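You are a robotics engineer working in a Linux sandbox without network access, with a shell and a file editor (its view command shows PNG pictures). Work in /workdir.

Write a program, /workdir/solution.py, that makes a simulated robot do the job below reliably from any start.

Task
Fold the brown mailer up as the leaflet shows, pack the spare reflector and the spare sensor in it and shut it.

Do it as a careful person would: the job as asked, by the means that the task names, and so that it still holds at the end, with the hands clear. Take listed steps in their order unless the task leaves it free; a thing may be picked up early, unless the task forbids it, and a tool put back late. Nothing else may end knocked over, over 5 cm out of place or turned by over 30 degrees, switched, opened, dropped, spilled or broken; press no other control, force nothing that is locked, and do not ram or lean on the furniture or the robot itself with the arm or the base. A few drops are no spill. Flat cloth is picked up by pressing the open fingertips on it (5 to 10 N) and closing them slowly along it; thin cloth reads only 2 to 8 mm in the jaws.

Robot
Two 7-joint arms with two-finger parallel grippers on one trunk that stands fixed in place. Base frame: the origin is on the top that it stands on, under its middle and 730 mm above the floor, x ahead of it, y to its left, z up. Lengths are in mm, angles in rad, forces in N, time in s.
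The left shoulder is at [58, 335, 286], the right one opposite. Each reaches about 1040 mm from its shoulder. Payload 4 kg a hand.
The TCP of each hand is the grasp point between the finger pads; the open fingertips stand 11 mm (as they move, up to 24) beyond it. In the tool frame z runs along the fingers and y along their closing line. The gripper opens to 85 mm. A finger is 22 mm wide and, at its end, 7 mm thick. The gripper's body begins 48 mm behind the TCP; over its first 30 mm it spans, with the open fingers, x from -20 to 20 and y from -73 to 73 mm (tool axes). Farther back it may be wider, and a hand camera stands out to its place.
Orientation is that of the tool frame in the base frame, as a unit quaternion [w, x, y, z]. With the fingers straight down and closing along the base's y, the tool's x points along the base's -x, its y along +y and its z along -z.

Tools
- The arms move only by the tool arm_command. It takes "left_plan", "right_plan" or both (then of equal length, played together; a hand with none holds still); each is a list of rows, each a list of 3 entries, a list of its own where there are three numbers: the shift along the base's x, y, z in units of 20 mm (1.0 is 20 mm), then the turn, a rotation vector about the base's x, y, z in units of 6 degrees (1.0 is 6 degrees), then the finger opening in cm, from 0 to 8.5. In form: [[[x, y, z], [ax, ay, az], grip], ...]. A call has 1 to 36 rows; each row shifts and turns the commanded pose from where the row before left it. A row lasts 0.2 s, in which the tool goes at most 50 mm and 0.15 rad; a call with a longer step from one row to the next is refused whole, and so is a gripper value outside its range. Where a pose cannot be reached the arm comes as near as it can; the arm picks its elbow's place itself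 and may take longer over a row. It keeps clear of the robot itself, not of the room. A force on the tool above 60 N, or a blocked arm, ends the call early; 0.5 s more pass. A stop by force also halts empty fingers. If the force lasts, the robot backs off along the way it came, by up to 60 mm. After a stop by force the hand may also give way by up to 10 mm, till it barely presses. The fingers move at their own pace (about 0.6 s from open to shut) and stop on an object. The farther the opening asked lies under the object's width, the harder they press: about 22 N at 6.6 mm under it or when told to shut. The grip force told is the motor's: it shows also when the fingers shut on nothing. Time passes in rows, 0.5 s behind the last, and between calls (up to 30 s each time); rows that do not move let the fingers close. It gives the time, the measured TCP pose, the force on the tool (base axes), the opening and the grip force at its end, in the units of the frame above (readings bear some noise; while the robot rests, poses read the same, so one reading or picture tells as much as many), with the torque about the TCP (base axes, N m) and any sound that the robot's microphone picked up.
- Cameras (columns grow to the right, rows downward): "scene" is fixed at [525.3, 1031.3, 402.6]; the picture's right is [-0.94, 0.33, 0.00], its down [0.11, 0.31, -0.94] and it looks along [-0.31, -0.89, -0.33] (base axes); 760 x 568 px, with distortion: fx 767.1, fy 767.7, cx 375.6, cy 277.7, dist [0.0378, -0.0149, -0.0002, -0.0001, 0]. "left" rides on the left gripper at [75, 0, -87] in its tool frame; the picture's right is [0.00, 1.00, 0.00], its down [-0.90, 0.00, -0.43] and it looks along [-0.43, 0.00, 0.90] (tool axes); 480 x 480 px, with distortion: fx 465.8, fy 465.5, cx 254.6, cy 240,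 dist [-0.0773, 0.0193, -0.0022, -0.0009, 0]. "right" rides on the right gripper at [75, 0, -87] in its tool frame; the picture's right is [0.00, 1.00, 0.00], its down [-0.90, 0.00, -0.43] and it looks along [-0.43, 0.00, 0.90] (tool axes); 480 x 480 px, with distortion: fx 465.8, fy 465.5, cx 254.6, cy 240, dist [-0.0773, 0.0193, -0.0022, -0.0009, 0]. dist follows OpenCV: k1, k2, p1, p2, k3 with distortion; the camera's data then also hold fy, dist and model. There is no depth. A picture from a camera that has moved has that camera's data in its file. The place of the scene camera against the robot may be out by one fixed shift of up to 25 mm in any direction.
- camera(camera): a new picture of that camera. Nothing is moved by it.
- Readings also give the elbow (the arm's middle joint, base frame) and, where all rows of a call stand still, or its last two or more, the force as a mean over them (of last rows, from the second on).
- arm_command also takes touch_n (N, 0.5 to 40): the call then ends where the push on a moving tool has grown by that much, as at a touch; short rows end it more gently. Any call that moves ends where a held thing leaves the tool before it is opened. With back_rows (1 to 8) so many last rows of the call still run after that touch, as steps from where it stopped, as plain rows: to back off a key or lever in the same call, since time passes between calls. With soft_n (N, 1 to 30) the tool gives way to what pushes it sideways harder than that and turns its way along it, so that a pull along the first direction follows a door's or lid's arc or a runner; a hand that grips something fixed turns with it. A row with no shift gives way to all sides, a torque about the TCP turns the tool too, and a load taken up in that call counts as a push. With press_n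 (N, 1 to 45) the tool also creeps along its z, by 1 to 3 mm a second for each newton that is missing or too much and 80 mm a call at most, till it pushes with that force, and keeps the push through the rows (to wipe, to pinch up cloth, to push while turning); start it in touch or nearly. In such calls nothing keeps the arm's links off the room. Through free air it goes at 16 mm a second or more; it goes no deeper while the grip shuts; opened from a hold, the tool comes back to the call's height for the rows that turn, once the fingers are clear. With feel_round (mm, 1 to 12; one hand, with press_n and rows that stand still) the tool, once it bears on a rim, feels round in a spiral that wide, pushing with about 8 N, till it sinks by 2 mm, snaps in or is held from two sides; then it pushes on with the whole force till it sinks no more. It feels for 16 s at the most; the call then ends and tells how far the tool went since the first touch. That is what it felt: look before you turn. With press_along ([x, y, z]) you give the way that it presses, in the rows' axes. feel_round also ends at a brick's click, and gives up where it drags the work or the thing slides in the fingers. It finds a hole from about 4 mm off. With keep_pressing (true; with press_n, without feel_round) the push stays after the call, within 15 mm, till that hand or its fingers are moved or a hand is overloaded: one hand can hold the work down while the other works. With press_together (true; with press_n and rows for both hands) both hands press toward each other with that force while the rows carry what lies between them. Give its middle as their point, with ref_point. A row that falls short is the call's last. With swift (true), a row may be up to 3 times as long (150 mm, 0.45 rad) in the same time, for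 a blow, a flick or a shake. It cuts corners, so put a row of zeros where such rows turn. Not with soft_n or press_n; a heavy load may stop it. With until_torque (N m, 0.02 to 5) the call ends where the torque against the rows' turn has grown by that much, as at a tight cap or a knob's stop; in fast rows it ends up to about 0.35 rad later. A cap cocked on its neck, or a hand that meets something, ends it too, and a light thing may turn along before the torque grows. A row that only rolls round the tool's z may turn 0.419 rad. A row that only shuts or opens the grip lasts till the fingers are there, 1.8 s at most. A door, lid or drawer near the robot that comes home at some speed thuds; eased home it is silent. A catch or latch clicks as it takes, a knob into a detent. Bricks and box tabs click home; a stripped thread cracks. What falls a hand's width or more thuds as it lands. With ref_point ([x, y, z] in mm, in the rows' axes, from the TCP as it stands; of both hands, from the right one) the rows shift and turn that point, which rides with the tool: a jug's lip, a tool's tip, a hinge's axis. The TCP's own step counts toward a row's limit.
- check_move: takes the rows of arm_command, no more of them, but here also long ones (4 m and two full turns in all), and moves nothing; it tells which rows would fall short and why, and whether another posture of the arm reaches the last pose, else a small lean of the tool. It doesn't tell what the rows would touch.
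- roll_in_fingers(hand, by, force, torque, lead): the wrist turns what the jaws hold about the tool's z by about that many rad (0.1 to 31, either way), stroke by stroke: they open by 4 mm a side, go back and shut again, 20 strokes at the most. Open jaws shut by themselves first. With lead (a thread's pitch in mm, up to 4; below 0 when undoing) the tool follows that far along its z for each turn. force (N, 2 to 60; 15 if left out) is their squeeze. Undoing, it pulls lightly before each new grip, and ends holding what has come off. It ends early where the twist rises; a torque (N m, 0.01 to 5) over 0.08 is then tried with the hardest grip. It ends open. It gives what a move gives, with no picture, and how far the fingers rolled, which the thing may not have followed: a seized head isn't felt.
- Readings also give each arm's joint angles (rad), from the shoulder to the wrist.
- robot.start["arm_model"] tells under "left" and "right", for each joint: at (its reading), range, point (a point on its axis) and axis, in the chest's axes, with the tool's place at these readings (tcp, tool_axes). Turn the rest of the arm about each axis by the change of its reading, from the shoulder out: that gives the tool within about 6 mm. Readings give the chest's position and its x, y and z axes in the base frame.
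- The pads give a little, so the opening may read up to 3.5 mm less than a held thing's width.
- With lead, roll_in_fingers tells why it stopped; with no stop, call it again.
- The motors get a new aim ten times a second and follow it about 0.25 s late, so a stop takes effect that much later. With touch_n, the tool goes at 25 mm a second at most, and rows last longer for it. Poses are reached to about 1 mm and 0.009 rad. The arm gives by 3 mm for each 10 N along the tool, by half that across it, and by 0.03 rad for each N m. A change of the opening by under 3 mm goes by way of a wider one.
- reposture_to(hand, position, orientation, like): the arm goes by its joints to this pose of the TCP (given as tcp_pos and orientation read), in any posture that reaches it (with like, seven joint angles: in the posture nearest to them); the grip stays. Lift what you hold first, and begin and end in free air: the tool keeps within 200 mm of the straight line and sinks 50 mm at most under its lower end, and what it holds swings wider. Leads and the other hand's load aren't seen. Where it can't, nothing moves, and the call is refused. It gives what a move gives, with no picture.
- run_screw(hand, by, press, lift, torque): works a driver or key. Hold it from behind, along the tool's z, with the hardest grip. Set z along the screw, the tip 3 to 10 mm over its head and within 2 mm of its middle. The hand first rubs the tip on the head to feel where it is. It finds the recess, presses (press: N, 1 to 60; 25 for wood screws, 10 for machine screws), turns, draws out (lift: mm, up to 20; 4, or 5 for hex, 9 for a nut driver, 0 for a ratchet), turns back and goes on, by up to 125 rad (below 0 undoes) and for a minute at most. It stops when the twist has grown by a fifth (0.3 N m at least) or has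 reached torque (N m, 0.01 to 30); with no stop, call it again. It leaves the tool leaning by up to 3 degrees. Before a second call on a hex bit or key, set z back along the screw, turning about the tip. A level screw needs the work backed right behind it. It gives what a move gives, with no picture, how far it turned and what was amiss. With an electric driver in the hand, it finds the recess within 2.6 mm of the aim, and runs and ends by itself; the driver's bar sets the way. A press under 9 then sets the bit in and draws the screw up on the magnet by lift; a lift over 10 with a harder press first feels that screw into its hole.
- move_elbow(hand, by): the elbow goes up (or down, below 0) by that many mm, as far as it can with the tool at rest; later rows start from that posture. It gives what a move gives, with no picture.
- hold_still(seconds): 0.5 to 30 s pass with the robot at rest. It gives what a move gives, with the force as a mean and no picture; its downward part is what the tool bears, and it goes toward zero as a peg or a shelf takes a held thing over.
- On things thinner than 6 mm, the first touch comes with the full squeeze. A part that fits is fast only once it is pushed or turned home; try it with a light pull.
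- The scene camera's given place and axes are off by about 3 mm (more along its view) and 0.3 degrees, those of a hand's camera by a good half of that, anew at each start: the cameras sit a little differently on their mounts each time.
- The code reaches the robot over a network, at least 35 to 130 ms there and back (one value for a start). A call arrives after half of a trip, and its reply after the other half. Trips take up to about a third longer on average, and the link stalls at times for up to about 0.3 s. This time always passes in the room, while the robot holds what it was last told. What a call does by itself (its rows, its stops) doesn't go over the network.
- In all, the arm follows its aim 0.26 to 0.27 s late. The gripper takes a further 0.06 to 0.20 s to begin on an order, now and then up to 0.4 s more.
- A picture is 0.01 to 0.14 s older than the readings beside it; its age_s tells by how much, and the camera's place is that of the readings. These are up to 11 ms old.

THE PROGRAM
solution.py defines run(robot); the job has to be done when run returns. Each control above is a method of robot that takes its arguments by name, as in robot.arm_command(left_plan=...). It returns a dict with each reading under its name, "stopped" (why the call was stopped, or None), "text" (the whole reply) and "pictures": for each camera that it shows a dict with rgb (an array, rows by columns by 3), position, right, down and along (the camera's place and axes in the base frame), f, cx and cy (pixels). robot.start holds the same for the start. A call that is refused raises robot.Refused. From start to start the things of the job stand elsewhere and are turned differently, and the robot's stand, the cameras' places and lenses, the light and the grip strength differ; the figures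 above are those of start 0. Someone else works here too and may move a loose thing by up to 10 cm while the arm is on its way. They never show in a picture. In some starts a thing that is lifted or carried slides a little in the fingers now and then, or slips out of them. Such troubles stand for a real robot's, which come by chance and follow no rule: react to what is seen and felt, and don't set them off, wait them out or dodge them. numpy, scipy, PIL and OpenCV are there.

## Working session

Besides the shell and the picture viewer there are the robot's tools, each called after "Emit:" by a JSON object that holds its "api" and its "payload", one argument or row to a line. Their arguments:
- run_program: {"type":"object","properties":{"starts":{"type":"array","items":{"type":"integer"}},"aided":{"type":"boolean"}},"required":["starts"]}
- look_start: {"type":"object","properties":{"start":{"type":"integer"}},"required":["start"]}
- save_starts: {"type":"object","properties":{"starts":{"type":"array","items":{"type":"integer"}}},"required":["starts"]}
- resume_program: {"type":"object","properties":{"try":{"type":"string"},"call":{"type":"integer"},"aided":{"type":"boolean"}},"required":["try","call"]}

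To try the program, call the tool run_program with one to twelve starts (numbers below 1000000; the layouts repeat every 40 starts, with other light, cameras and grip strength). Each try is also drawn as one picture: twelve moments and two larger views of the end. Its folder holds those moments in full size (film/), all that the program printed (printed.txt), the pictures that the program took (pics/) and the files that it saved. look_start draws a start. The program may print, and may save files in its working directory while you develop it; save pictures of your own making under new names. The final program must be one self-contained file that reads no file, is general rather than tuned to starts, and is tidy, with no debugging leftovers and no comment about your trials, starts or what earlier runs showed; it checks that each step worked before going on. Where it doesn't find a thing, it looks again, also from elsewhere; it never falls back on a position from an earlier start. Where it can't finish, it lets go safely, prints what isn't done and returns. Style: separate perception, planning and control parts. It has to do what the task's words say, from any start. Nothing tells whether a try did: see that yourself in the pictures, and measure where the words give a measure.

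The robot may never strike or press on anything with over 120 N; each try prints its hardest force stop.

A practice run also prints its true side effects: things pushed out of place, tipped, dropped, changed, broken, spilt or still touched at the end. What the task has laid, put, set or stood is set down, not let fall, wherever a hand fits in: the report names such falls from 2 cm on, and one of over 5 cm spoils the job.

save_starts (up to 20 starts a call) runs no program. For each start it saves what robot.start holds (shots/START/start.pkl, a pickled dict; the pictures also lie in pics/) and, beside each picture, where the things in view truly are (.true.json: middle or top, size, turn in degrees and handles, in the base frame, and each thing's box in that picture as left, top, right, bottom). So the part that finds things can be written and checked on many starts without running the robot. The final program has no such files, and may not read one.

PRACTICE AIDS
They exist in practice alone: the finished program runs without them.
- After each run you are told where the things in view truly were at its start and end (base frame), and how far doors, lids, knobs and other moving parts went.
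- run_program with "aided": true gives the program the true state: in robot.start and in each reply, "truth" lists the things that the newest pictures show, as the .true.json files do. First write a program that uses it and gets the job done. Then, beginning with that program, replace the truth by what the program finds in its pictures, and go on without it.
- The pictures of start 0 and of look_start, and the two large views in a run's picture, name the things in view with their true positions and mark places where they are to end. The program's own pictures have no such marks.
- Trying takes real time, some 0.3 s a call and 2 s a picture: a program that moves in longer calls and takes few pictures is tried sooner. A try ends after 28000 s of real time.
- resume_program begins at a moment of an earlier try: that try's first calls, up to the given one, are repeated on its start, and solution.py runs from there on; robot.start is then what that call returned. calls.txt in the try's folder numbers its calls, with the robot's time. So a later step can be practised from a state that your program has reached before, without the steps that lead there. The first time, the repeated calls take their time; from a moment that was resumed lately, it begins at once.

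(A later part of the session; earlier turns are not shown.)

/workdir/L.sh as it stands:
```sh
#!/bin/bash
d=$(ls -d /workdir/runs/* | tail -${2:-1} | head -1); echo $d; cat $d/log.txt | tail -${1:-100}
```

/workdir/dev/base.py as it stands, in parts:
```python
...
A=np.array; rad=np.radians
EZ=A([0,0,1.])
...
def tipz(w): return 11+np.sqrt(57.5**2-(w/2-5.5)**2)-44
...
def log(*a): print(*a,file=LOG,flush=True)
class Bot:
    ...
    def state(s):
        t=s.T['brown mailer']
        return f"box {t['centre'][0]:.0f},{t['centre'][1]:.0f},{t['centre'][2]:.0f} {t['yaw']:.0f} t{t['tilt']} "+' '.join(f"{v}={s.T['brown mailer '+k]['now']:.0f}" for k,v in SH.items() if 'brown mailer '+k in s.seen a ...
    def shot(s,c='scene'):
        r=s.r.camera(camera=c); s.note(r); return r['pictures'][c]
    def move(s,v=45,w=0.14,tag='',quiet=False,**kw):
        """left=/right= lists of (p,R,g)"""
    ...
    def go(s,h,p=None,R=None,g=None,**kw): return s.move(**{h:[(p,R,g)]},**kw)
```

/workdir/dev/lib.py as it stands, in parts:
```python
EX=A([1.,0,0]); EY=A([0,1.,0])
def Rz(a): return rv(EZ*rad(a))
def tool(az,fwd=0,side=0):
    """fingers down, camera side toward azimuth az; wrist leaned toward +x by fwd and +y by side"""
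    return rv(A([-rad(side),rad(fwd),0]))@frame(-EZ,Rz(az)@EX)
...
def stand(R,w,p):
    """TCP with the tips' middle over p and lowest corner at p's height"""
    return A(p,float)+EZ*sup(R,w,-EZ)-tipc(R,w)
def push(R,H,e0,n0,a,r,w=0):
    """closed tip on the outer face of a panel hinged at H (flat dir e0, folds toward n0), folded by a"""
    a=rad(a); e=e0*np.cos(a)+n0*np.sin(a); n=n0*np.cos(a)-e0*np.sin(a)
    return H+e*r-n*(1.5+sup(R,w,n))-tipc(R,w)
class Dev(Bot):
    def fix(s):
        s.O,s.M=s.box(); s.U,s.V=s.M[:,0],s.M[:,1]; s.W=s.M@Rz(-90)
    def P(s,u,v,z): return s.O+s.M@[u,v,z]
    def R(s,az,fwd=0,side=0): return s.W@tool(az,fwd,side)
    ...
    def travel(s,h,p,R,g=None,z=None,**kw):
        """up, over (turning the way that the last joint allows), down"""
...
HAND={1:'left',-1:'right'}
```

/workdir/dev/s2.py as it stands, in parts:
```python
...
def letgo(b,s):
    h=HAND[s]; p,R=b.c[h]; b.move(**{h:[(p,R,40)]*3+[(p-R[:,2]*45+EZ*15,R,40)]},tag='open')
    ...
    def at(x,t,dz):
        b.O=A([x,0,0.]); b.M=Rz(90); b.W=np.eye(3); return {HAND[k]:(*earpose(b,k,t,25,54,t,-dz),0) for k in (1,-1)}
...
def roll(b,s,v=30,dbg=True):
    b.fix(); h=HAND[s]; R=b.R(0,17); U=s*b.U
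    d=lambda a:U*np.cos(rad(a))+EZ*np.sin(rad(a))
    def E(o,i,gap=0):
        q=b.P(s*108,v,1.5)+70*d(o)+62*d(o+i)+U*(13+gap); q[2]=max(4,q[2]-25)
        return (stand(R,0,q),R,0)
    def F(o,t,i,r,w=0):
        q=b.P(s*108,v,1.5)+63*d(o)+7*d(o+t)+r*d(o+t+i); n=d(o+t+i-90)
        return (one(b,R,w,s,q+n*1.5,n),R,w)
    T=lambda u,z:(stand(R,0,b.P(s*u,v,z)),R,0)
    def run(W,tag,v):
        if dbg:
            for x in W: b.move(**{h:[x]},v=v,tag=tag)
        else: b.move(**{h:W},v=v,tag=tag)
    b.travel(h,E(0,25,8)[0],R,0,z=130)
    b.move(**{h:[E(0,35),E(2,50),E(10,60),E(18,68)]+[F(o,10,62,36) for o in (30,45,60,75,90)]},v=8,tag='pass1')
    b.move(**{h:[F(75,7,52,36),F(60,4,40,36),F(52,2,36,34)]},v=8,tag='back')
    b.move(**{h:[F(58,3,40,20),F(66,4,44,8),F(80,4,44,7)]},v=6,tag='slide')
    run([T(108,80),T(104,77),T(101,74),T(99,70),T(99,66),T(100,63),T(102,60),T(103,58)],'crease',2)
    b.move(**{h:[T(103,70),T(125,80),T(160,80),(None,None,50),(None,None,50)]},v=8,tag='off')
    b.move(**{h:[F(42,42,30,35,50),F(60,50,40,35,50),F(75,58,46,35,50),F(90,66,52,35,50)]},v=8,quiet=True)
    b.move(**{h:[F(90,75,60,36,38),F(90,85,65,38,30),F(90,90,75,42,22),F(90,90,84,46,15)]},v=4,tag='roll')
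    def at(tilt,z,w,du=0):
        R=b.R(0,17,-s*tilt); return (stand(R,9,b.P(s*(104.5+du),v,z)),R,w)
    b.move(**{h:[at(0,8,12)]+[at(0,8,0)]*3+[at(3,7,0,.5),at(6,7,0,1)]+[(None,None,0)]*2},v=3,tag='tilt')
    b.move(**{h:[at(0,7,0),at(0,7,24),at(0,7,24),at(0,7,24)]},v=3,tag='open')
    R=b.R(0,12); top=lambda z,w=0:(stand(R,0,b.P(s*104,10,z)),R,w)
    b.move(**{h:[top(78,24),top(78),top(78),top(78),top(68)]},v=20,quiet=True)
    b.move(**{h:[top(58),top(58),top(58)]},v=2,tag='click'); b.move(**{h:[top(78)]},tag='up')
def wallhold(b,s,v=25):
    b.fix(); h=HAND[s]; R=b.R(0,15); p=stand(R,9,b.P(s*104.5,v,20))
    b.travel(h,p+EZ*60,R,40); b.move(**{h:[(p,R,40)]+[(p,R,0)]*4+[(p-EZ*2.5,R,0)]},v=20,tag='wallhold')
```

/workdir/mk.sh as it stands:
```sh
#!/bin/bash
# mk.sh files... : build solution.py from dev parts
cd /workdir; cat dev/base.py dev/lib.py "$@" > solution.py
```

```bash
cd /workdir; cat dev/model.py; cat dev/cam.py
```

```text
import numpy as np, cv2, pickle
from base import *
def mir(pts): return [(-a,b) for a,b in pts][::-1]
# panels in the flat blank frame: name:(parent,pivot,axis,outline)
PAN={'base':(None,None,None,[(-108,-66.5),(108,-66.5),(108,66.5),(-108,66.5)]),
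 'F':('base',(0,-66.5),(-1,0),[(-105.5,-129.5),(105.5,-129.5),(105.5,-66.5),(-105.5,-66.5)]),
 'B':('base',(0,66.5),(1,0),[(-105.5,66.5),(105.5,66.5),(105.5,129.5),(-105.5,129.5)]),
 'Lid':('B',(0,129.5),(1,0),[(-97.5,129.5),(97.5,129.5),(97.5,259.5),(-97.5,259.5)]),
 'T':('Lid',(0,259.5),(1,0),[(-92.5,259.5),(92.5,259.5),(92.5,298),(87,310),(75,315.5),(-75,315.5),(-87,310),(-92.5,298)])}
for s,n in ((1,'r'),(-1,'l')):
    m=lambda p:[(s*a,b) for a,b in p][::s]
    ear=[(104.5,69.5),(163,69.5),(167,73.5),(167,111.5),(142,125),(104.5,127.5)]
    PAN[n+'be']=('B',(s*104.5,0),(0,-s),m(ear))
    PAN[n+'fe']=('F',(s*104.5,0),(0,-s),m([(a,-b) for a,b in ear][::-1]))
    PAN[n+'O']=('base',(s*108,0),(0,-s),m([(108,-66.5),(114,-68),(171,-68),(171,68),(114,68),(108,66.5)]))
    PAN[n+'T']=(n+'O',(s*171,0),(0,-s),m([(171,-64),(178,-64),(178,64),(171,64)]))
    PAN[n+'I']=(n+'T',(s*178,0),(0,-s),m([(178,-64),(239,-61),(239,61),(178,64)]))
    PAN[n+'W']=('Lid',(s*96.5,0),(0,-s),m([(96.5,131),(104,132.5),(116,138.5),(126,148.5),(138,165.5),(151,186),(151,233),(96.5,252.5)]))
def panels(ang):
    T={}
    for n,(par,pv,ax,o) in PAN.items():
        if par is None: T[n]=(np.eye(3),np.zeros(3)); continue
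        Rp,tp=T[par]; R=rv(A([*ax,0])*rad(ang.get(n,0))); c=A([*pv,1.5])
        T[n]=(Rp@R,tp+Rp@(c-R@c))
    return T
def boxpts(lo,hi,st):
    g=[np.linspace(a,b,max(2,int((b-a)/st)+1)) for a,b in zip(lo,hi)]
    P=np.stack(np.meshgrid(*g,indexing='ij'),-1).reshape(-1,3)
    return P[((P==lo)|(P==hi)).any(1)]
_hc={}
def hand(w):
    w=round(w)
    if w in _hc: return _hc[w]
    t=tipz(w); parts={'pad':[],'fing':[],'link':[]}
    for s in(1,-1):
        S=A([1,s,1])
        parts['pad'].append(boxpts(A([-11,w/2,t-37.5]),A([11,w/2+7,t]),2.5)*S)
        parts['fing'].append(boxpts(A([-8,w/2+7,t-42]),A([8,w/2+13,t-6.5]),2.5)*S)
        a=w/85
        for (y0,z0,y1,z1,r,hx) in ((w/2+7,t-44,13,-81,6,19.5),(w/2+25,t-50,56+12*np.sqrt(a),-64-21*a,6,13),(w/2+7,t-44,w/2+25,t-50,5,8),(56+12*np.sqrt(a),-64-21*a,30,-87,7,10)):
            for k in np.linspace(0,1,14):
                h=hx if (hx<15 or k>0.3) else 13.5
                for an in np.arange(0,6.28,0.8):
                    for x in np.linspace(-h,h,7): parts['link'].append(A([[x,s*(y0+k*(y1-y0)+r*np.cos(an)),z0+k*(z1-z0)+r*np.sin(an)]]))
    parts={k:np.vstack(v) for k,v in parts.items()}
    an=np.arange(0,6.28,0.2)
    cyl=lambda r,z0,z1:np.vstack([np.stack([r*np.cos(an),r*np.sin(an),z+0*an],-1) for z in np.arange(z0,z1,-6.)])
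    parts['body']=np.vstack([boxpts(A([-15,-22,-100.]),A([15,22,-48.]),5),boxpts(A([-20,-42,-100.]),A([20,42,-75.]),5),cyl(38,-100,-240),cyl(46,-240,-350),boxpts(A([-56,-16,-118.]),A([-30,16,-82.]),5)])
    parts['cam']=np.vstack([boxpts(A([66,-15,-114.]),A([98,15,-81.]),5),boxpts(A([38,-5,-124.]),A([70,5,-106.]),5),boxpts(A([37,-50,-168.]),A([80,50,-137.]),6)])
    _hc[w]=parts; return parts
def polydist(o,Q):
    o=A(o,float); d=np.full(len(Q),1e9); ins=np.ones(len(Q),bool)
    for a,b in zip(o,np.roll(o,-1,0)):
        e=b-a; t=np.clip((Q-a)@e/(e@e),0,1); d=np.minimum(d,np.linalg.norm(Q-a-t[:,None]*e,axis=1))
        ins&=(e[0]*(Q[:,1]-a[1])-e[1]*(Q[:,0]-a[0]))>=0
    return np.where(ins,0,d)
def clear(p,R,w,ang,lim=6,skip=()):
    """p,R in box frame -> list of near (part,panel,dist)"""
    out=[]; T=panels(ang)
    for k,H in hand(w).items():
        W=H@R.T+p
        if W[:,2].min()<lim and (k,'table') not in skip: out.append((k,'table',round(W[:,2].min(),1)))
        for n,(Rp,tp) in T.items():
            if (k,n) in skip: continue
            L=(W-tp)@Rp; m=abs(L[:,2]-1.5)<lim+1.5
            if not m.any(): continue
            L=L[m]; d=np.hypot(polydist(PAN[n][3],L[:,:2]),L[:,2]-1.5).min()-1.5
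            if d<lim: out.append((k,n,round(d,1)))
    return [(a,b,float(c)) for a,b,c in out]
from scipy.spatial import cKDTree
def handhand(a,b):
    f=lambda p,R,w:np.vstack(list(hand(w).values()))[::3]@R.T+p
    return cKDTree(f(*a)).query(f(*b))[0].min()
AM=pickle.load(open('/workdir/shots/0/start.pkl','rb'))['arm_model']
CH=A([0,0,285.9])
def fk(h,q):
    m=AM[h]; R=np.eye(3); t=np.zeros(3); ax=[]; pt=[]
    for a,c,d in zip(A(m['axis']),A(m['point']),A(q)-m['at']):
        ax.append(R@a); pt.append(R@c+t+CH); Q=rv(unit(a)*d); t=t+R@(c-Q@c); R=R@Q
    return R@m['tcp']+t+CH,R@A(m['tool_axes']),A(ax),A(pt)
def ik(h,p,R,q,it=40):
    q=A(q,float); lo,hi=A(AM[h]['range']).T
    for i in range(it):
        p0,R0,ax,pt=fk(h,q); e=np.r_[(p-p0)/300,lg(R@R0.T)]
        if np.linalg.norm(e)<1e-4: break
        J=np.vstack([np.cross(ax,p0-pt).T/300,ax.T]); W=np.ones(7)
        for k in range(2):
            dq=W*((J*W).T@np.linalg.solve((J*W)@(J*W).T+1e-4*np.eye(6),e*min(1,0.3/np.linalg.norm(e))))
            W[((q+dq>hi)&(dq>0))|((q+dq<lo)&(dq<0))]=1e-3
        q=np.clip(q+dq,lo,hi)
    return q,np.linalg.norm(e)*300
def wrist(h,p,R): return np.linalg.norm(p-309.5*R[:,2]-[60,330 if h=='left' else -330,286])
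def draw(ang,hands,views=((1,-1,.8),(0,-1,.05),(1,0,.05),(0,-.01,1)),s=1.1,c=(0,20,100),size=480):
    ims=[]; T=panels(ang)
    for d in views:
        d=unit(d); r=unit(np.cross(EZ,d)); u=np.cross(d,r); im=np.full((size,size,3),255,np.uint8)
        pr=lambda P:np.stack([size/2+s*(P-c)@r,size/2-s*(P-c)@u],-1).astype(np.int32)
        L=[(n,np.c_[A(PAN[n][3]),np.full(len(PAN[n][3]),1.5)]@R.T+t) for n,(R,t) in T.items()]
        for n,P in sorted(L,key=lambda x:x[1].mean(0)@d): cv2.fillPoly(im,[pr(P)],(150,200,230))
        for n,P in L: cv2.polylines(im,[pr(P)],True,(0,60,120))
        for (p,R,w),col in zip(hands,((200,0,0),(0,130,0),(0,0,200),(150,0,150))*3):
            q=pr(np.vstack(list(hand(w).values()))@R.T+p); q=q[((q>=0)&(q<size)).all(1)]; im[q[:,1],q[:,0]]=col
        ims.append(im)
    return np.hstack(ims)
import numpy as np, cv2
def project(c,P):
    d=np.asarray(P,float)-c['position']
    z=d@c['along']; x=d@c['right']/z; y=d@c['down']/z
    k=c.get('dist',[0]*5); r2=x*x+y*y; s=1+k[0]*r2+k[1]*r2**2+k[4]*r2**3
    xd=x*s+2*k[2]*x*y+k[3]*(r2+2*x*x); yd=y*s+k[2]*(r2+2*y*y)+2*k[3]*x*y
    return np.stack([c['f']*xd+c['cx'],c.get('fy',c['f'])*yd+c['cy']],-1)
```

```bash
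cd /workdir
cat > dev/m.py <<'E'
def frontpush(b,s):
    b.fix(); h=HAND[s]; R=b.R(0,17); H=b.P(s*55,-66.5,1.5)
    b.travel(h,push(R,H,-b.V,EZ,62,50),R,0,z=130)
    b.move(**{h:[(push(R,H,-b.V,EZ,a,50),R,0) for a in (80,90,95,95,95)]},v=6,tag='fpush')
    b.move(**{h:[(push(R,H,-b.V,EZ,a,50),R,0) for a in (85,70,60)]},v=6,tag='frest')
    b.go(h,b.P(s*55,-120,150),tag='look'); b.shot(h); log(b.state())
def run(robot):
    b=Dev(robot); b.g['right']=0; b.shot(); frontpush(b,1)
    roll(b,1); b.shot('left'); log(b.state())
E
./mk.sh dev/s1.py dev/s2.py dev/m.py
```

```text
(no output)
```

Emit:
{"api": "resume_program", "payload": {
  "try": "032_start14",
  "call": 77,
  "aided": true
}}

```text
start 14: the program ran to its end; ended at 271 s after 27 calls; force stops 0; side effects: mailer left back ear is still touched; mailer right inner is still touched; picture: runs/033_start14/film.png
truly, at the start (base frame, mm): brown mailer middle [279.0, 33.0, 2.0], turned 102.0 degrees; spare reflector middle [207.0, 354.0, 9.0], turned 82.0 degrees; brown mailer inside top [275.0, 32.0, 3.0], turned 102.0 degrees; spare sensor middle [159.0, -261.0, 11.0], turned 146.0 degrees; brown mailer left front ear middle [401.0, -79.0, 2.0], turned to -0.0 degrees (shut 90.0, open 0.0); brown mailer right front ear middle [346.0, 185.0, 2.0], turned to -0.0 degrees (shut 90.0, open 0.0); brown mailer left wall top middle [315.0, -138.0, 2.0], turned to 0.0 degrees (shut 90.0, open 0.0); brown mailer left outer wall middle [307.0, -104.0, 2.0], turned to 0.0 degrees (shut 90.0, open 0.0); brown mailer left inner wall middle [321.0, -172.0, 2.0], turned to 0.0 degrees (shut 90.0, open 0.0); brown mailer front wall middle [375.0, 53.0, 2.0], turned to 0.0 degrees (shut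 90.0, open 0.0); brown mailer right outer wall middle [251.0, 170.0, 2.0], turned to 0.0 degrees (shut 90.0, open 0.0); brown mailer right wall top middle [244.0, 204.0, 2.0], turned to 0.0 degrees (shut 90.0, open 0.0); brown mailer right inner wall middle [237.0, 238.0, 2.0], turned to 0.0 degrees (shut 90.0, open 0.0); brown mailer left back ear middle [212.0, -118.0, 2.0], turned to 0.0 degrees (shut 90.0, open 0.0); brown mailer right back ear middle [157.0, 146.0, 2.0], turned to 0.0 degrees (shut 90.0, open 0.0); brown mailer back wall middle [183.0, 13.0, 2.0], turned to -0.0 degrees (shut 90.0, open 0.0)
truly, at the end (base frame, mm): brown mailer middle [283.0, 3.0, 3.0], turned 90.0 degrees; brown mailer inside top [279.0, 3.0, 4.0], turned 90.0 degrees; spare sensor middle [159.0, -261.0, 11.0], turned 146.0 degrees; brown mailer left back ear middle [247.0, -103.0, 31.0], turned to 89.3 degrees (shut 90.0, open 0.0); brown mailer right inner wall middle [282.0, 115.0, 72.0], turned to 47.1 degrees (shut 90.0, open 0.0); brown mailer right wall top middle [282.0, 146.0, 58.0], turned to 59.1 degrees (shut 90.0, open 0.0); brown mailer right lid wing middle [217.0, 122.0, 133.0], turned to 0.2 degrees (shut 90.0, open 0.0); brown mailer left front ear middle [320.0, -105.0, 32.0], turned to 85.3 degrees (shut 90.0, open 0.0); brown mailer left outer wall middle [284.0, -137.0, 2.0], turned to 0.9 degrees (shut 90.0, open 0.0); brown mailer right outer wall middle [282.0, 129.0, 30.0], turned to 54.1 degrees (shut 90.0, open 0.0); brown mailer right front ear middle [319.0, 109.0, 34.0], turned to 87.0 degrees (shut 90.0, open 0.0); brown mailer left lid wing middle [219.0, -120.0, 131.0], turned to 0.1 degrees (shut 90.0, open 0.0); brown mailer left wall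 top middle [284.0, -172.0, 2.0], turned to 0.9 degrees (shut 90.0, open 0.0); brown mailer left inner wall middle [284.0, -202.0, 18.0], turned to 29.7 degrees (shut 90.0, open 0.0); brown mailer back wall middle [217.0, 2.0, 34.0], turned to 90.9 degrees (shut 90.0, open 0.0); brown mailer lid middle [218.0, 1.0, 131.0], turned to -0.2 degrees (shut 90.0, open 0.0)
truly, parts that move: brown mailer left front ear turns from 90 (shut) to 0 (open) degrees: -0 at the start, -78.9 to 167.6 on the way, 85.3 at the end; brown mailer right front ear turns from 90 (shut) to 0 (open) degrees: -0 at the start, -78.9 to 171.3 on the way, 87 at the end; brown mailer left wall top turns from 90 (shut) to 0 (open) degrees: 0 at the start, 0 to 12.2 on the way, 0.9 at the end; brown mailer left outer wall turns from 90 (shut) to 0 (open) degrees: 0 at the start, -0.1 to 1.2 on the way, 0.9 at the end; brown mailer left inner wall turns from 90 (shut) to 0 (open) degrees: 0 at the start, 0 to 65.2 on the way, 29.7 at the end; brown mailer front wall turns from 90 (shut) to 0 (open) degrees: 0 at the start, 0 to 161.9 on the way, 89.7 at the end; brown mailer right outer wall turns from 90 (shut) to 0 (open) degrees: 0 at the start, -0.1 to 90.4 on the way, 54.1 at the end; brown mailer right wall top turns from 90 (shut) to 0 (open) degrees: 0 at the start, 0 to 93.8 on the way, 59.1 at the end
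```

```bash
cd /workdir; ./L.sh
```

```text
/workdir/runs/033_start14
fpush l p364,55,75 e-0,0,-1 F0,2,0 g0 | box 282,1,2 91 t0 F=92 B=90 lfe=85 rfe=88 lbe=89 lT=1 lI=30 rT=1 rI=29 
frest l p394,56,62 e0,1,1 F1,0,-1 g0 | box 282,1,2 91 t0 F=90 B=90 lfe=85 rfe=88 lbe=89 lT=1 lI=30 rT=1 rI=29 
look l p403,57,151 e-1,2,1 F-0,-1,-0 g0 | box 282,1,2 91 t0 F=90 B=90 lfe=85 rfe=88 lbe=89 lT=1 lI=30 rT=1 
box 282,1,2 91 t0 F=90 B=90 lfe=85 rfe=88 lbe=89 rbe=89 lT=1 lI=30
pass1 l p258,78,111 e-0,-0,0 F0,1,1 g0 | box 282,0,2 91 t0 lfe=85 rfe=90 lbe=90 rbe=90 lT=1 lI=30 rO=90 rT=11 rI=58 
back l p256,166,113 e-1,0,-1 F2,1,1 g0 | box 282,0,2 91 t0 B=90 lfe=85 rfe=88 lbe=90 rbe=89 lT=1 lI=30 rO=52 rT=2 rI=36 
slide l p257,123,103 e0,-2,-0 F1,1,2 g0 | box 282,0,2 91 t0 B=90 lfe=85 rfe=89 lbe=90 rbe=89 lT=1 lI=30 rO=79 rT=5 rI=43 
crease l p258,108,106 e0,-1,0 F-1,0,1 g0 | box 282,0,2 91 t0 B=90 lfe=85 rfe=90 lbe=90 rbe=90 lT=1 lI=30 rO=89 rT=4 rI=37 
crease l p258,104,104 e0,-0,0 F1,1,4 g0 | box 282,0,2 91 t0 B=90 lfe=85 rfe=90 lbe=90 rbe=90 lT=1 lI=30 rO=90 rT=7 rI=44 
crease l p258,102,101 e0,0,1 F-0,5,6 g0 | box 282,0,2 91 t0 lfe=85 rfe=90 lbe=90 rbe=90 lT=1 lI=30 rO=90 rT=12 rI=53 
crease l p258,100,99 e0,0,3 F-0,5,8 g0 | box 282,0,2 91 t0 lfe=85 rfe=90 lbe=90 rbe=90 lT=1 lI=30 rO=90 rT=20 rI=59 
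crease l p258,98,97 e0,-2,4 F-1,3,12 g0 | box 282,0,2 91 t0 lfe=85 rfe=90 lbe=90 rbe=90 lT=1 lI=30 rO=90 rT=36 rI=57 
crease l p258,98,94 e0,-3,5 F0,-0,13 g0 | box 282,0,2 91 t0 lfe=85 rfe=90 lbe=90 rbe=90 lT=1 lI=30 rO=89 rT=55 rI=50 
crease l p258,100,91 e0,-3,4 F-2,-0,12 g0 | box 282,0,2 91 t0 B=90 lfe=85 rfe=89 lbe=90 rbe=89 lT=1 lI=30 rO=86 rT=84 rI=42 
crease l p258,100,90 e0,-4,6 F-3,-3,15 g0 | box 282,0,2 91 t0 B=90 lfe=85 rfe=89 lbe=90 rbe=89 lT=1 lI=30 rO=86 rT=84 rI=40 
off l p257,159,107 e1,-1,1 F-0,-1,-0 g50 | box 282,0,2 91 t0 B=90 lfe=85 rfe=88 lbe=90 rbe=89 lT=1 lI=30 rO=52 rT=44 rI=32 
roll l p257,99,51 e0,-3,9 F-3,1,24 g22 | box 282,0,2 91 t0 B=91 lfe=85 rfe=90 lbe=90 rbe=90 lT=1 lI=30 rO=89 rT=94 rI=69 
tilt l p258,97,49 e1,-6,14 F-5,-3,37 g24 | box 282,0,2 91 t0 B=91 lfe=85 rfe=90 lbe=90 rbe=90 lT=1 lI=30 rO=90 rT=88 rI=75 
open l p257,100,34 e-0,-5,1 F-1,-8,4 g26 | box 282,2,2 91 t0 B=91 lfe=85 rfe=90 lbe=89 rbe=90 lT=1 lI=30 rO=89 rT=88 rI=76 
click l p276,104,91 e1,-1,7 F-1,0,18 g0 | box 283,3,2 90 t0 B=91 lfe=85 rfe=88 lbe=89 rbe=89 lO=1 lT=1 lI=30 rO=55 rT=64 rI=53 
up l p275,105,104 e0,1,-0 F-1,1,1 g0 | box 283,3,3 90 t1 B=91 lfe=85 rfe=87 lbe=89 rbe=89 lO=1 lT=1 lI=30 rO=54 rT=59 rI=47 
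box 283,3,3 90 t1 B=91 lfe=85 rfe=87 lbe=89 lO=1 lT=1 lI=30 rO=54 rT=59 rI=47
```

```bash
cd /workdir
python - <<'E'
s=open('dev/s2.py').read()
a=s.index("    b.move(**{h:[F(42,42,30,35,50)"); z=s.index("    b.move(**{h:[at(0,7,0),at(0,7,24)")
new='''    def at(tilt,z,w,du=0):
        R=b.R(0,17,-s*tilt); return (stand(R,9,b.P(s*(104.5+du),v,z)),R,w)
    def jaw(w,z): return (stand(R,w,b.P(s*(110-w/2),v,z)),R,w)
    b.move(**{h:[F(42,42,30,35,50),F(60,50,40,35,50),F(75,58,46,35,50),F(90,66,52,35,50)]},v=8,quiet=True)
    run([jaw(44,28),jaw(40,16),jaw(40,6),jaw(30,6),jaw(22,7),jaw(15,8)],'roll',4)
    b.move(**{h:[at(0,8,0)]*3},v=3,tag='shut')
    b.move(**{h:[at(3,7,0,.5),at(6,7,0,1)]+[(None,None,0)]*2},v=3,tag='tilt')
'''
s=s[:a]+new+s[z:]
s=s.replace("run([T(108,80),T(104,77),T(101,74),T(99,70),T(99,66),T(100,63),T(102,60),T(103,58)],'crease',2)","b.move(**{h:[T(108,80),T(104,77),T(101,74),T(99,70),T(99,66),T(100,63),T(102,60),T(103,58),T(103,58)]},tag='crease',v=2)")
open('dev/s2.py','w').write(s)
m=open('dev/m.py').read()
fp=m[:m.index('def run')].replace("    b.go(h,b.P(s*55,-120,150),tag='look'); b.shot(h); log(b.state())\n","")
open('dev/s2.py','a').write(fp)
open('dev/m.py','w').write('''def run(robot):
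    b=Dev(robot); b.g['right']=0; b.shot(); frontpush(b,1)
    roll(b,1)
    if 'click' not in open('log.txt').read().split('\\n')[-3].split('|')[1]: return
    wallhold(b,1)
    letgo(b,-1); b.travel('right',b.P(-260,0,170),b.R(0,17),z=170); roll(b,-1); b.shot()
''')
E
./mk.sh dev/s1.py dev/s2.py dev/m.py
```

```text
(no output)
```

Emit:
{"api": "resume_program", "payload": {
  "try": "032_start14",
  "call": 77,
  "aided": true
}}

```text
start 14: the program ran to its end; ended at 335 s after 48 calls; force stops 0; side effects: mailer right side is still touched; mailer right inner is still touched; picture: runs/034_start14/film.png
truly, at the start (base frame, mm): brown mailer middle [279.0, 33.0, 2.0], turned 102.0 degrees; spare reflector middle [207.0, 354.0, 9.0], turned 82.0 degrees; brown mailer inside top [275.0, 32.0, 3.0], turned 102.0 degrees; spare sensor middle [159.0, -261.0, 11.0], turned 146.0 degrees; brown mailer left front ear middle [401.0, -79.0, 2.0], turned to -0.0 degrees (shut 90.0, open 0.0); brown mailer right front ear middle [346.0, 185.0, 2.0], turned to -0.0 degrees (shut 90.0, open 0.0); brown mailer left wall top middle [315.0, -138.0, 2.0], turned to 0.0 degrees (shut 90.0, open 0.0); brown mailer left outer wall middle [307.0, -104.0, 2.0], turned to 0.0 degrees (shut 90.0, open 0.0); brown mailer left inner wall middle [321.0, -172.0, 2.0], turned to 0.0 degrees (shut 90.0, open 0.0); brown mailer front wall middle [375.0, 53.0, 2.0], turned to 0.0 degrees (shut 90.0, open 0.0); brown mailer right outer wall middle [251.0, 170.0, 2.0], turned to 0.0 degrees (shut 90.0, open 0.0); brown mailer right wall top middle [244.0, 204.0, 2.0], turned to 0.0 degrees (shut 90.0, open 0.0); brown mailer right inner wall middle [237.0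, 238.0, 2.0], turned to 0.0 degrees (shut 90.0, open 0.0); brown mailer left back ear middle [212.0, -118.0, 2.0], turned to 0.0 degrees (shut 90.0, open 0.0); brown mailer right back ear middle [157.0, 146.0, 2.0], turned to 0.0 degrees (shut 90.0, open 0.0); brown mailer back wall middle [183.0, 13.0, 2.0], turned to -0.0 degrees (shut 90.0, open 0.0)
truly, at the end (base frame, mm): brown mailer middle [282.0, -2.0, 2.0], turned 91.0 degrees; brown mailer inside top [278.0, -2.0, 3.0], turned 91.0 degrees; spare sensor middle [159.0, -261.0, 11.0], turned 146.0 degrees; brown mailer right inner wall middle [280.0, 100.0, 34.0], turned to 94.8 degrees (shut 90.0, open 0.0); brown mailer right outer wall middle [280.0, 107.0, 33.0], turned to 89.8 degrees (shut 90.0, open 0.0); brown mailer right back ear middle [240.0, 103.0, 35.0], turned to 89.6 degrees (shut 90.0, open 0.0); brown mailer right wall top middle [280.0, 103.0, 65.0], turned to 85.7 degrees (shut 90.0, open 0.0); brown mailer left wall top middle [283.0, -107.0, 65.0], turned to 82.1 degrees (shut 90.0, open 0.0); brown mailer right front ear middle [317.0, 104.0, 32.0], turned to 89.6 degrees (shut 90.0, open 0.0); brown mailer left inner wall middle [283.0, -103.0, 34.0], turned to 97.2 degrees (shut 90.0, open 0.0); brown mailer left outer wall middle [283.0, -110.0, 33.0], turned to 89.6 degrees (shut 90.0, open 0.0); brown mailer left lid wing middle [204.0, -123.0, 130.0], turned to 0.1 degrees (shut 90.0, open 0.0); brown mailer left front ear middle [320.0, -106.0, 32.0], turned to 89.6 degrees (shut 90.0, open 0.0); brown mailer right lid wing middle [201.0, 118.0, 130.0], turned to 0.1 degrees (shut 90.0, open 0.0); brown mailer back wall middle [212.0, -3.0, 33.0], turned to 84.4 degrees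 (shut 90.0, open 0.0); brown mailer lid middle [203.0, -3.0, 129.0], turned to -0.2 degrees (shut 90.0, open 0.0)
truly, parts that move: brown mailer left front ear turns from 90 (shut) to 0 (open) degrees: -0 at the start, -0 to 90 on the way, 89.6 at the end; brown mailer right front ear turns from 90 (shut) to 0 (open) degrees: -0 at the start, -0 to 90 on the way, 89.6 at the end; brown mailer left wall top turns from 90 (shut) to 0 (open) degrees: 0 at the start, 0 to 88.6 on the way, 82.1 at the end; brown mailer left outer wall turns from 90 (shut) to 0 (open) degrees: 0 at the start, 0 to 90.4 on the way, 89.6 at the end; brown mailer left inner wall turns from 90 (shut) to 0 (open) degrees: 0 at the start, 0 to 109.4 on the way, 97.2 at the end; brown mailer front wall turns from 90 (shut) to 0 (open) degrees: 0 at the start, 0 to 92 on the way, 89.4 at the end; brown mailer right outer wall turns from 90 (shut) to 0 (open) degrees: 0 at the start, 0 to 90.4 on the way, 89.8 at the end; brown mailer right wall top turns from 90 (shut) to 0 (open) degrees: 0 at the start, 0 to 95.6 on the way, 85.7 at the end
```

```bash
cd /workdir; ./L.sh | sed 's/l[fb]e=[0-9]* //g; s/r[fb]e=[0-9]* //g'
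```

```text
/workdir/runs/034_start14
fpush l p364,55,76 e-1,-0,0 F0,2,0 g0 | box 282,1,2 91 t0 F=92 B=90 lT=1 lI=30 rT=1 
frest l p394,56,62 e1,1,0 F1,0,-1 g0 | box 282,1,2 91 t0 F=90 B=90 lT=1 lI=30 rT=1 
pass1 l p259,78,110 e1,-0,-1 F-0,1,1 g0 | box 282,1,2 91 t0 lT=1 lI=30 rO=90 rT=11 rI=60 
back l p258,166,112 e1,-0,-2 F1,0,-0 g0 | box 282,1,2 91 t0 B=90 lT=1 lI=30 rO=52 rT=2 rI=36 
slide l p257,124,102 e0,-0,-1 F0,1,2 g0 | box 282,1,2 91 t0 B=90 lT=1 lI=30 rO=79 rT=4 rI=40 
crease l p258,101,91 e1,-3,6 F-2,-1,16 g0 | box 282,0,2 91 t0 B=90 lT=1 lI=30 rO=86 rT=84 rI=40 
off l p257,161,105 e1,0,-1 F1,0,0 g50 | box 282,0,2 91 t0 B=90 lT=1 lI=30 rO=52 rT=43 rI=33 
roll l p259,88,52 e2,-0,-0 F0,1,1 g44 | box 282,0,2 91 t0 B=90 lT=1 lI=30 rO=89 rT=81 rI=56 
roll l p259,90,41 e2,-0,-0 F1,-1,2 g40 | box 282,0,2 91 t0 B=90 lT=1 lI=30 rO=89 rT=89 rI=59 
roll l p258,92,32 e1,1,1 F1,1,4 g41 | box 282,0,2 91 t0 B=90 lT=1 lI=30 rO=90 rT=94 rI=58 
roll l p258,95,31 e1,-0,-1 F-0,-0,3 g31 | box 282,0,2 91 t0 B=90 lT=1 lI=30 rO=90 rT=96 rI=65 
roll l p259,99,33 e1,-1,-1 F-0,-2,1 g23 | box 282,0,2 91 t0 B=91 lT=1 lI=30 rO=89 rT=82 rI=85 
roll l p258,102,33 e1,-1,-1 F-0,-2,2 g15 | box 282,0,2 91 t0 B=91 lT=1 lI=30 rO=90 rT=71 rI=103 
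shut l p259,105,34 e1,0,-1 F-0,1,0 g9 | box 282,0,2 91 t0 B=91 lT=1 lI=30 rO=90 rT=70 rI=110 
tilt l p260,104,35 e2,0,1 F1,4,4 g11 | box 283,0,3 90 t1 B=91 lO=1 lT=1 lI=30 rO=90 rT=77 rI=103 
open l p259,105,33 e1,-0,-1 F0,1,-0 g24 | box 282,0,2 91 t0 B=91 lO=1 lT=1 lI=30 rO=90 rT=77 rI=102 
click l p276,104,91 e1,-1,7 F-3,0,21 g0 | box 282,0,2 91 t0 B=91 lO=1 lT=1 lI=30 rO=90 rT=85 rI=94  heard: click, click
up l p276,106,104 e1,2,0 F-0,-1,0 g0 | box 282,0,2 91 t0 B=91 lO=1 lT=1 lI=30 rO=90 rT=85 rI=94 
wallhold l p262,105,45 e0,1,1 F-0,4,6 g10 | box 282,0,2 91 t0 B=91 lO=1 lT=1 lI=30 rO=90 rT=86 rI=95 
open r p287,-104,100 e-0,1,-6 F0,1,-1 g40 | box 282,-2,2 91 t0 B=87 lO=1 lT=1 lI=30 rO=90 rT=86 rI=95 
pass1 r p260,-80,112 e-1,-0,2 F2,-0,2 g0 | box 281,-2,2 91 t0 lO=90 lT=10 lI=58 rO=90 rT=86 rI=95 
back r p261,-168,115 e-1,-0,1 F-0,0,1 g0 | box 281,-2,2 91 t0 B=84 lO=52 lT=2 lI=36 rO=90 rT=86 rI=95 
slide r p261,-127,104 e-0,-1,1 F1,-0,1 g0 | box 281,-2,2 91 t0 B=84 lO=77 lT=5 lI=43 rO=90 rT=86 rI=95 
crease r p261,-105,92 e-0,1,7 F-1,-0,19 g0 | box 282,-1,2 91 t0 B=84 lO=84 lT=76 lI=42 rO=90 rT=86 rI=95 
off r p261,-163,107 e-1,-1,1 F-1,-1,0 g50 | box 281,-2,2 91 t0 B=84 lO=54 lT=38 lI=33 rO=90 rT=86 rI=95 
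roll r p260,-91,54 e-0,-0,2 F-0,-1,2 g44 | box 282,-2,2 91 t0 B=84 lO=89 lT=77 lI=59 rO=90 rT=86 rI=95 
roll r p260,-93,42 e-0,-1,1 F-1,2,-0 g41 | box 282,-2,2 91 t0 B=84 lO=88 lT=87 lI=61 rO=90 rT=86 rI=95 
roll r p261,-94,32 e0,-2,1 F1,-2,0 g38 | box 281,-1,2 91 t0 B=84 lO=90 lT=88 lI=66 rO=90 rT=86 rI=95 
roll r p261,-98,33 e1,-0,1 F-0,0,-0 g30 | box 282,-1,2 91 t0 B=84 lO=89 lT=89 lI=73 rO=90 rT=86 rI=95 
roll r p260,-102,33 e-0,-1,0 F1,1,0 g22 | box 281,-2,2 91 t0 B=84 lO=89 lT=78 lI=90 rO=90 rT=86 rI=95 
roll r p261,-104,34 e-0,1,-0 F-0,3,0 g17 | box 282,-2,2 91 t0 B=84 lO=89 lT=74 lI=99 rO=90 rT=86 rI=95 
shut r p261,-107,34 e0,-0,-0 F0,0,1 g9 | box 282,-2,2 91 t0 B=84 lO=90 lT=71 lI=109 rO=90 rT=86 rI=95 
tilt r p262,-105,36 e1,-0,2 F0,-2,3 g11 | box 282,-1,3 91 t1 B=84 lO=90 lT=76 lI=105 rO=90 rT=86 rI=95 
open r p261,-107,34 e0,-0,1 F1,1,1 g24 | box 282,-1,2 91 t0 B=84 lO=90 lT=75 lI=104 rO=90 rT=86 rI=95 
click r p279,-105,92 e1,1,8 F-2,-1,18 g0 | box 282,-1,2 91 t0 B=84 lO=90 lT=82 lI=97 rO=90 rT=86 rI=95  heard: click, click
up r p278,-106,104 e-1,0,1 F0,0,0 g0 | box 282,-2,2 91 t0 B=84 lO=90 lT=82 lI=97 rO=90 rT=86 rI=95 
```

```bash
cd /workdir
tail -3 runs/034_start14/calls.txt; ls runs/034_start14/film runs/034_start14/pics; python - <<'E'
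import json
d=json.load(open('shots/14/'+[f for f in __import__('os').listdir('shots/14') if 'scene' in f and 'true' in f][0])) if 0 else None
import glob
print(glob.glob('shots/14/*')+glob.glob('shots/14/*/*'))
E
```

```text
123 333.7 s arm_command
124 334.6 s arm_command
125 334.7 s camera
runs/034_start14/film:
00_209s.png
01_216s.png
02_234s.png
03_249s.png
04_262s.png
05_279s.png
06_279s.png
07_295s.png
08_314s.png
09_332s.png
10_335s.png
11_335s.png

runs/034_start14/pics:
105_scene.json
105_scene.png
159_scene.json
159_scene.png
['shots/14/start.pkl', 'shots/14/pics', 'shots/14/pics/000_scene.png', 'shots/14/pics/000_left.json', 'shots/14/pics/000_left.png', 'shots/14/pics/000_scene.json', 'shots/14/pics/000_scene.true.json', 'shots/14/pics/000_right.true.json', 'shots/14/pics/000_right.png', 'shots/14/pics/000_left.true.json', 'shots/14/pics/000_right.json']
```

View /workdir/runs/034_start14/film.png

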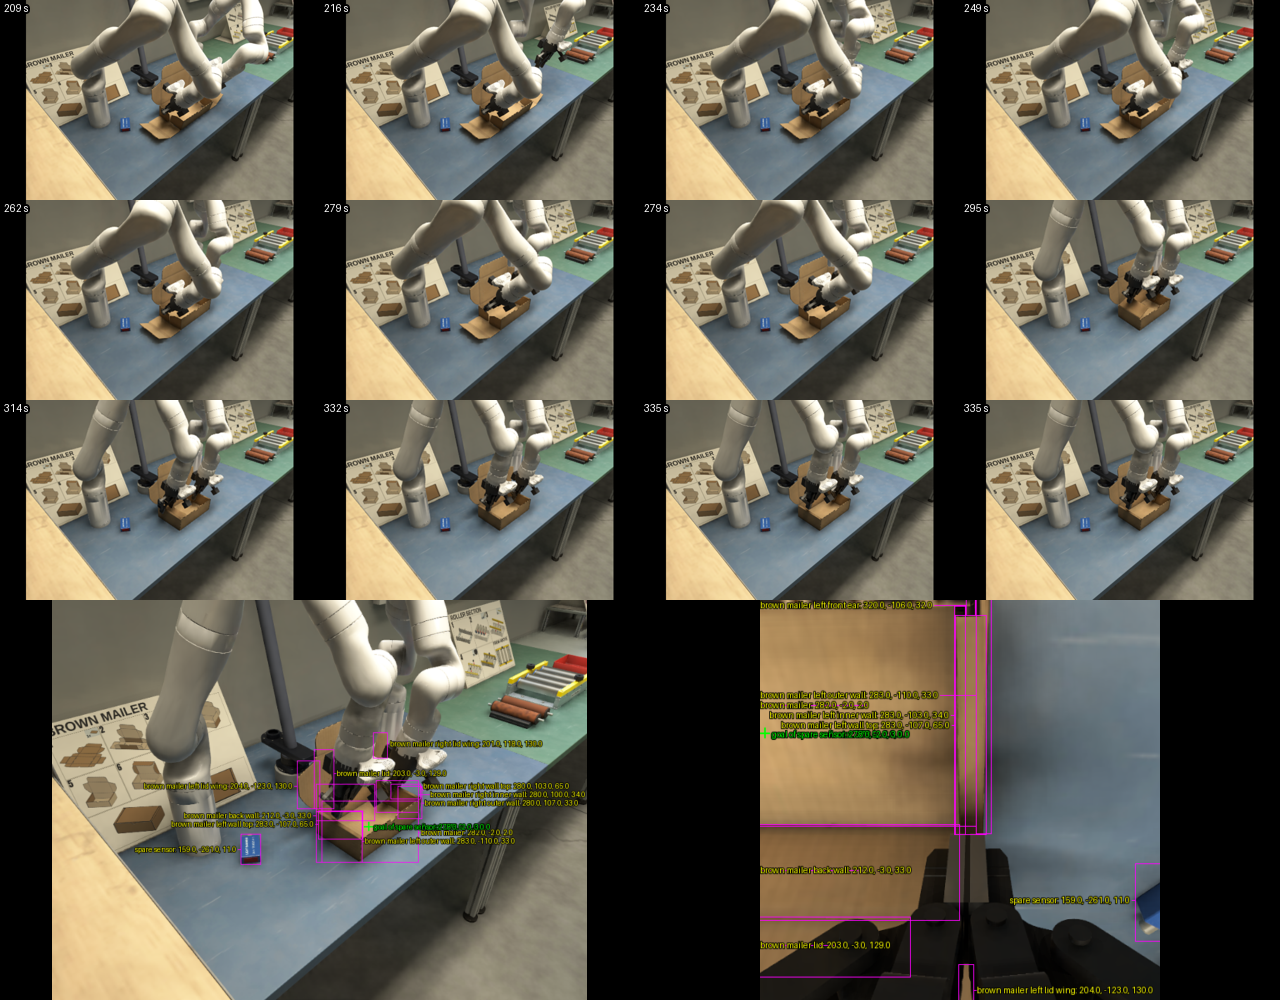

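```bash
cd /workdir
python - <<'E'
import pickle,numpy as np,json
for i in range(40):
    T={}
    for c in('scene','left','right'):
        for t in json.load(open(f'shots/{i}/pics/000_{c}.true.json')) if isinstance(json.load(open(f'shots/{i}/pics/000_{c}.true.json')),list) else json.load(open(f'shots/{i}/pics/000_{c}.true.json'))['things']:
            T.setdefault(t['name'],[t,''])[1]+=c[0]
    o=f'{i:2d}'
    for n in('brown mailer','spare reflector','spare sensor'):
        if n in T:
            t,c=T[n]; p=t['centre']; o+=f" |{p[0]:4.0f}{p[1]:5.0f}{t['yaw']:5.0f} {c:3s}"
            if n!='brown mailer':
                o+=' %3.0f'%min(np.hypot(p[0]-60,p[1]-330),np.hypot(p[0]-60,p[1]+330))
        else: o+=' |        ?             '
    print(o,[n for n in T if 'mailer' not in n and 'spare' not in n] or '')
print(T.get('spare sensor'),T.get('spare reflector'))
E
```

```text
 0 | 258   75   58 slr | 244  467 -116 slr 229 |  95 -134  -32 slr 199 
 1 | 258 -129  106 slr |  48  200 -154 slr 131 | 272 -446  -43 slr 242 ['dustpan', 'lid']
 2 | 209  -46   68 slr | 187  277  -41 slr 138 | 290 -343 -157 slr 230 
 3 | 177   94 -115 slr | 163 -202 -124 slr 164 | 313  363 -155 slr 255 ['leaflet']
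 4 | 202  122   54 slr | 192  409  178 slr 154 |  98 -193 -145 slr 142 
 5 | 275 -140   80 slr | 343  246  114 slr 295 | 260 -510   31 slr 269 ['lid', 'penetrating oil can', 'dustpan', 'leaflet']
 6 | 254   68   56 slr | 290  352  -95 slr 231 | 150 -247  -73 slr 122 
 7 | 280   50   72 slr | 181  340  -16 slr 121 | 208 -265 -126 slr 162 
 8 | 229  -67   81 slr | 305  293    6 slr 248 | 151 -409 -141 slr 121 ['lid', 'penetrating oil can', 'dustpan', 'leaflet']
 9 | 130 -121  -91 slr |  82 -558   98 slr 229 | 257  226   43 slr 223 ['leaflet', 'rusty roller', 'roller cradle']
10 | 227  -67   85 slr |  82  166  148 slr 165 | 171 -426  168 slr 147 ['lid']
11 | 219  -35   91 slr | 278  355   46 slr 219 | 183 -407   97 slr 145 
12 | 229 -113   77 slr | 176  210    5 slr 167 | 216 -619  -33 slr 328 ['lid', 'leaflet']
13 | 170   22   84 slr | 248  326  -58 slr 188 | 293 -332  169 slr 233 
14 | 279   33  102 slr | 207  354   82 slr 149 | 159 -261  146 slr 121 
15 | 315    8   88 slr | 196  401   70 slr 153 | 166 -242    0 slr 138 
16 | 250 -128   81 slr | 148  209  -46 slr 150 | 297 -478 -171 slr 279 
17 | 240  227  111 slr | 316  578   54 slr 356 |  75 -145   36 slr 186 ['rusty roller', 'roller cradle']
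18 | 211  -67  115 slr | 198  237   70 slr 166 |        ?              
19 | 209  -44   65 slr | 186  266  -73 slr 141 | 289 -433 -125 slr 251 
20 | 222 -104   62 slr | 242  184  -63 slr 233 | 252 -596  -68 slr 328 ['lid', 'penetrating oil can', 'dustpan', 'leaflet']
21 | 280 -102   62 slr | 260  182 -165 slr 249 | 208 -485  -14 slr 214 ['lid']
22 | 184 -117  103 slr | 245  187   39 slr 234 |  -7 -519   66 slr 201 
23 | 198   89   58 slr | 164  402   45 slr 126 |  44 -241    2 slr  90 
24 | 214 -132   75 slr | 268  199  180 slr 246 | 243 -549  109 slr 285 
25 | 233  -36   79 slr | 166  251   72 slr 132 | 233 -366   72 slr 177 
26 | 212 -104   65 slr | 192  256  -45 slr 151 | 255 -574  165 slr 312 ['lid', 'penetrating oil can']
27 | 229 -114   54 slr | 276  234  114 slr 236 | 235 -492 -118 slr 238 
28 | 265    1   74 slr | 208  393  162 slr 161 | 223 -421  151 slr 187 
29 | 216    4   61 slr | 256  285 -178 slr 201 | 238 -290  -83 slr 182 
30 | 259  -49   75 slr | 266  305  -40 slr 208 | 179 -399   53 slr 138 
31 | 236  -22   84 slr | 197  371  123 slr 143 | 184 -342   25 slr 125 
32 | 252 -150   55 slr |  57  186   77 slr 144 | 202 -436   60 slr 177 
33 | 256   28   56 slr | 269  371  109 slr 213 | 191 -397 -174 slr 147 
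34 | 204  -77   92 slr |  26  144   63 slr 189 | 209 -450 -130 slr 191 
35 | 304  -39   75 slr | 206  277  -20 slr 155 | 365 -398 -124 slr 312 
36 | 190  -77   55 slr | 262  237   94 slr 222 | 291 -421 -122 slr 248 
37 | 225  -83   67 slr | 260  292   49 slr 204 | 186 -427  166 slr 159 
38 | 156  -20   76 slr | 180  308  159 slr 122 | 262 -374  111 slr 207 
39 | 163  -11   69 slr | 198  362 -126 slr 142 | 226 -341   69 slr 166 
[{'name': 'spare sensor', 'centre': [226.0, -341.0, 11.0], 'size': [82.0, 42.0, 21.0], 'yaw': 69.0, 'tilt': 0, 'foot_top_z': [0.0, 21.0], 'box': [201, 339, 250, 371]}, 'slr'] [{'name': 'spare reflector', 'centre': [198.0, 362.0, 9.0], 'size': [82.0, 52.0, 18.0], 'yaw': -126.0, 'tilt': 0, 'foot_top_z': [0.0, 18.0], 'box': [570, 265, 623, 308]}, 'slr']
```

```bash
cd /workdir; cat > dev/s3.py <<'E'
def pick(b,h,name,az,lean):
    t=b.T[name]; c=A(t['centre']); R=Rz(az)@tool(0,lean); w=t['size'][1]
    p=stand(R,w,A([c[0],c[1],3.]))+Rz(az)@EX*0
    p[:2]+=c[:2]-(p+R[:,2]*(tipz(w)-6))[:2]
    b.travel(h,p+EZ*60,R,80,z=max(200,b.c[h][0][2]))
    b.move(**{h:[(p,R,80)]+[(p,R,w-8)]*5},v=20,tag='pick'); b.go(h,p+EZ*120,tag='lifted')
    return R.T@(c-p),w
def place(b,h,off,w,u,v,lean,hz):
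    R=b.R(0,lean); p=b.P(u,v,3+hz)-R@off
    b.travel(h,p+EZ*110+b.V*-10,R,z=170)
    b.move(**{h:[(p+EZ*12,R,None)]},v=30,quiet=True); b.move(**{h:[(p,R,None)]*3},v=6,tag='set')
    b.move(**{h:[(p,R,w+10)]*4+[(p-R[:,2]*25+EZ*10,R,w+10),(p-R[:,2]*70+EZ*60,R,w+10)]},v=30,tag='out')
E
cat > dev/m.py <<'E'
def run(robot):
    b=Dev(robot); b.g['left']=0; b.g['right']=0; b.shot(); b.fix()
    p,R=b.c['left']; b.move(left=[(p,R,35)]*3+[(p+EZ*100,R,35)],tag='open')
    b.travel('right',A([380,-330,220.]),tool(0),z=220)
    b.T['spare reflector']=dict(centre=[207,354,9],yaw=82,size=[82,52,18])
    o,w=pick(b,'left','spare reflector',82,35); place(b,'left',o,w,30,6,35,9)
    b.travel('left',A([380,330,220.]),tool(0),z=220)
    o,w=pick(b,'right','spare sensor',-34,36); place(b,'right',o,w,-40,6,36,10.5)
    b.travel('right',A([380,-330,220.]),tool(0),z=220); b.shot(); log(b.state(),b.T['spare sensor'],b.T['spare reflector'])
E
./mk.sh dev/s1.py dev/s2.py dev/s3.py dev/m.py
```

```text
(no output)
```

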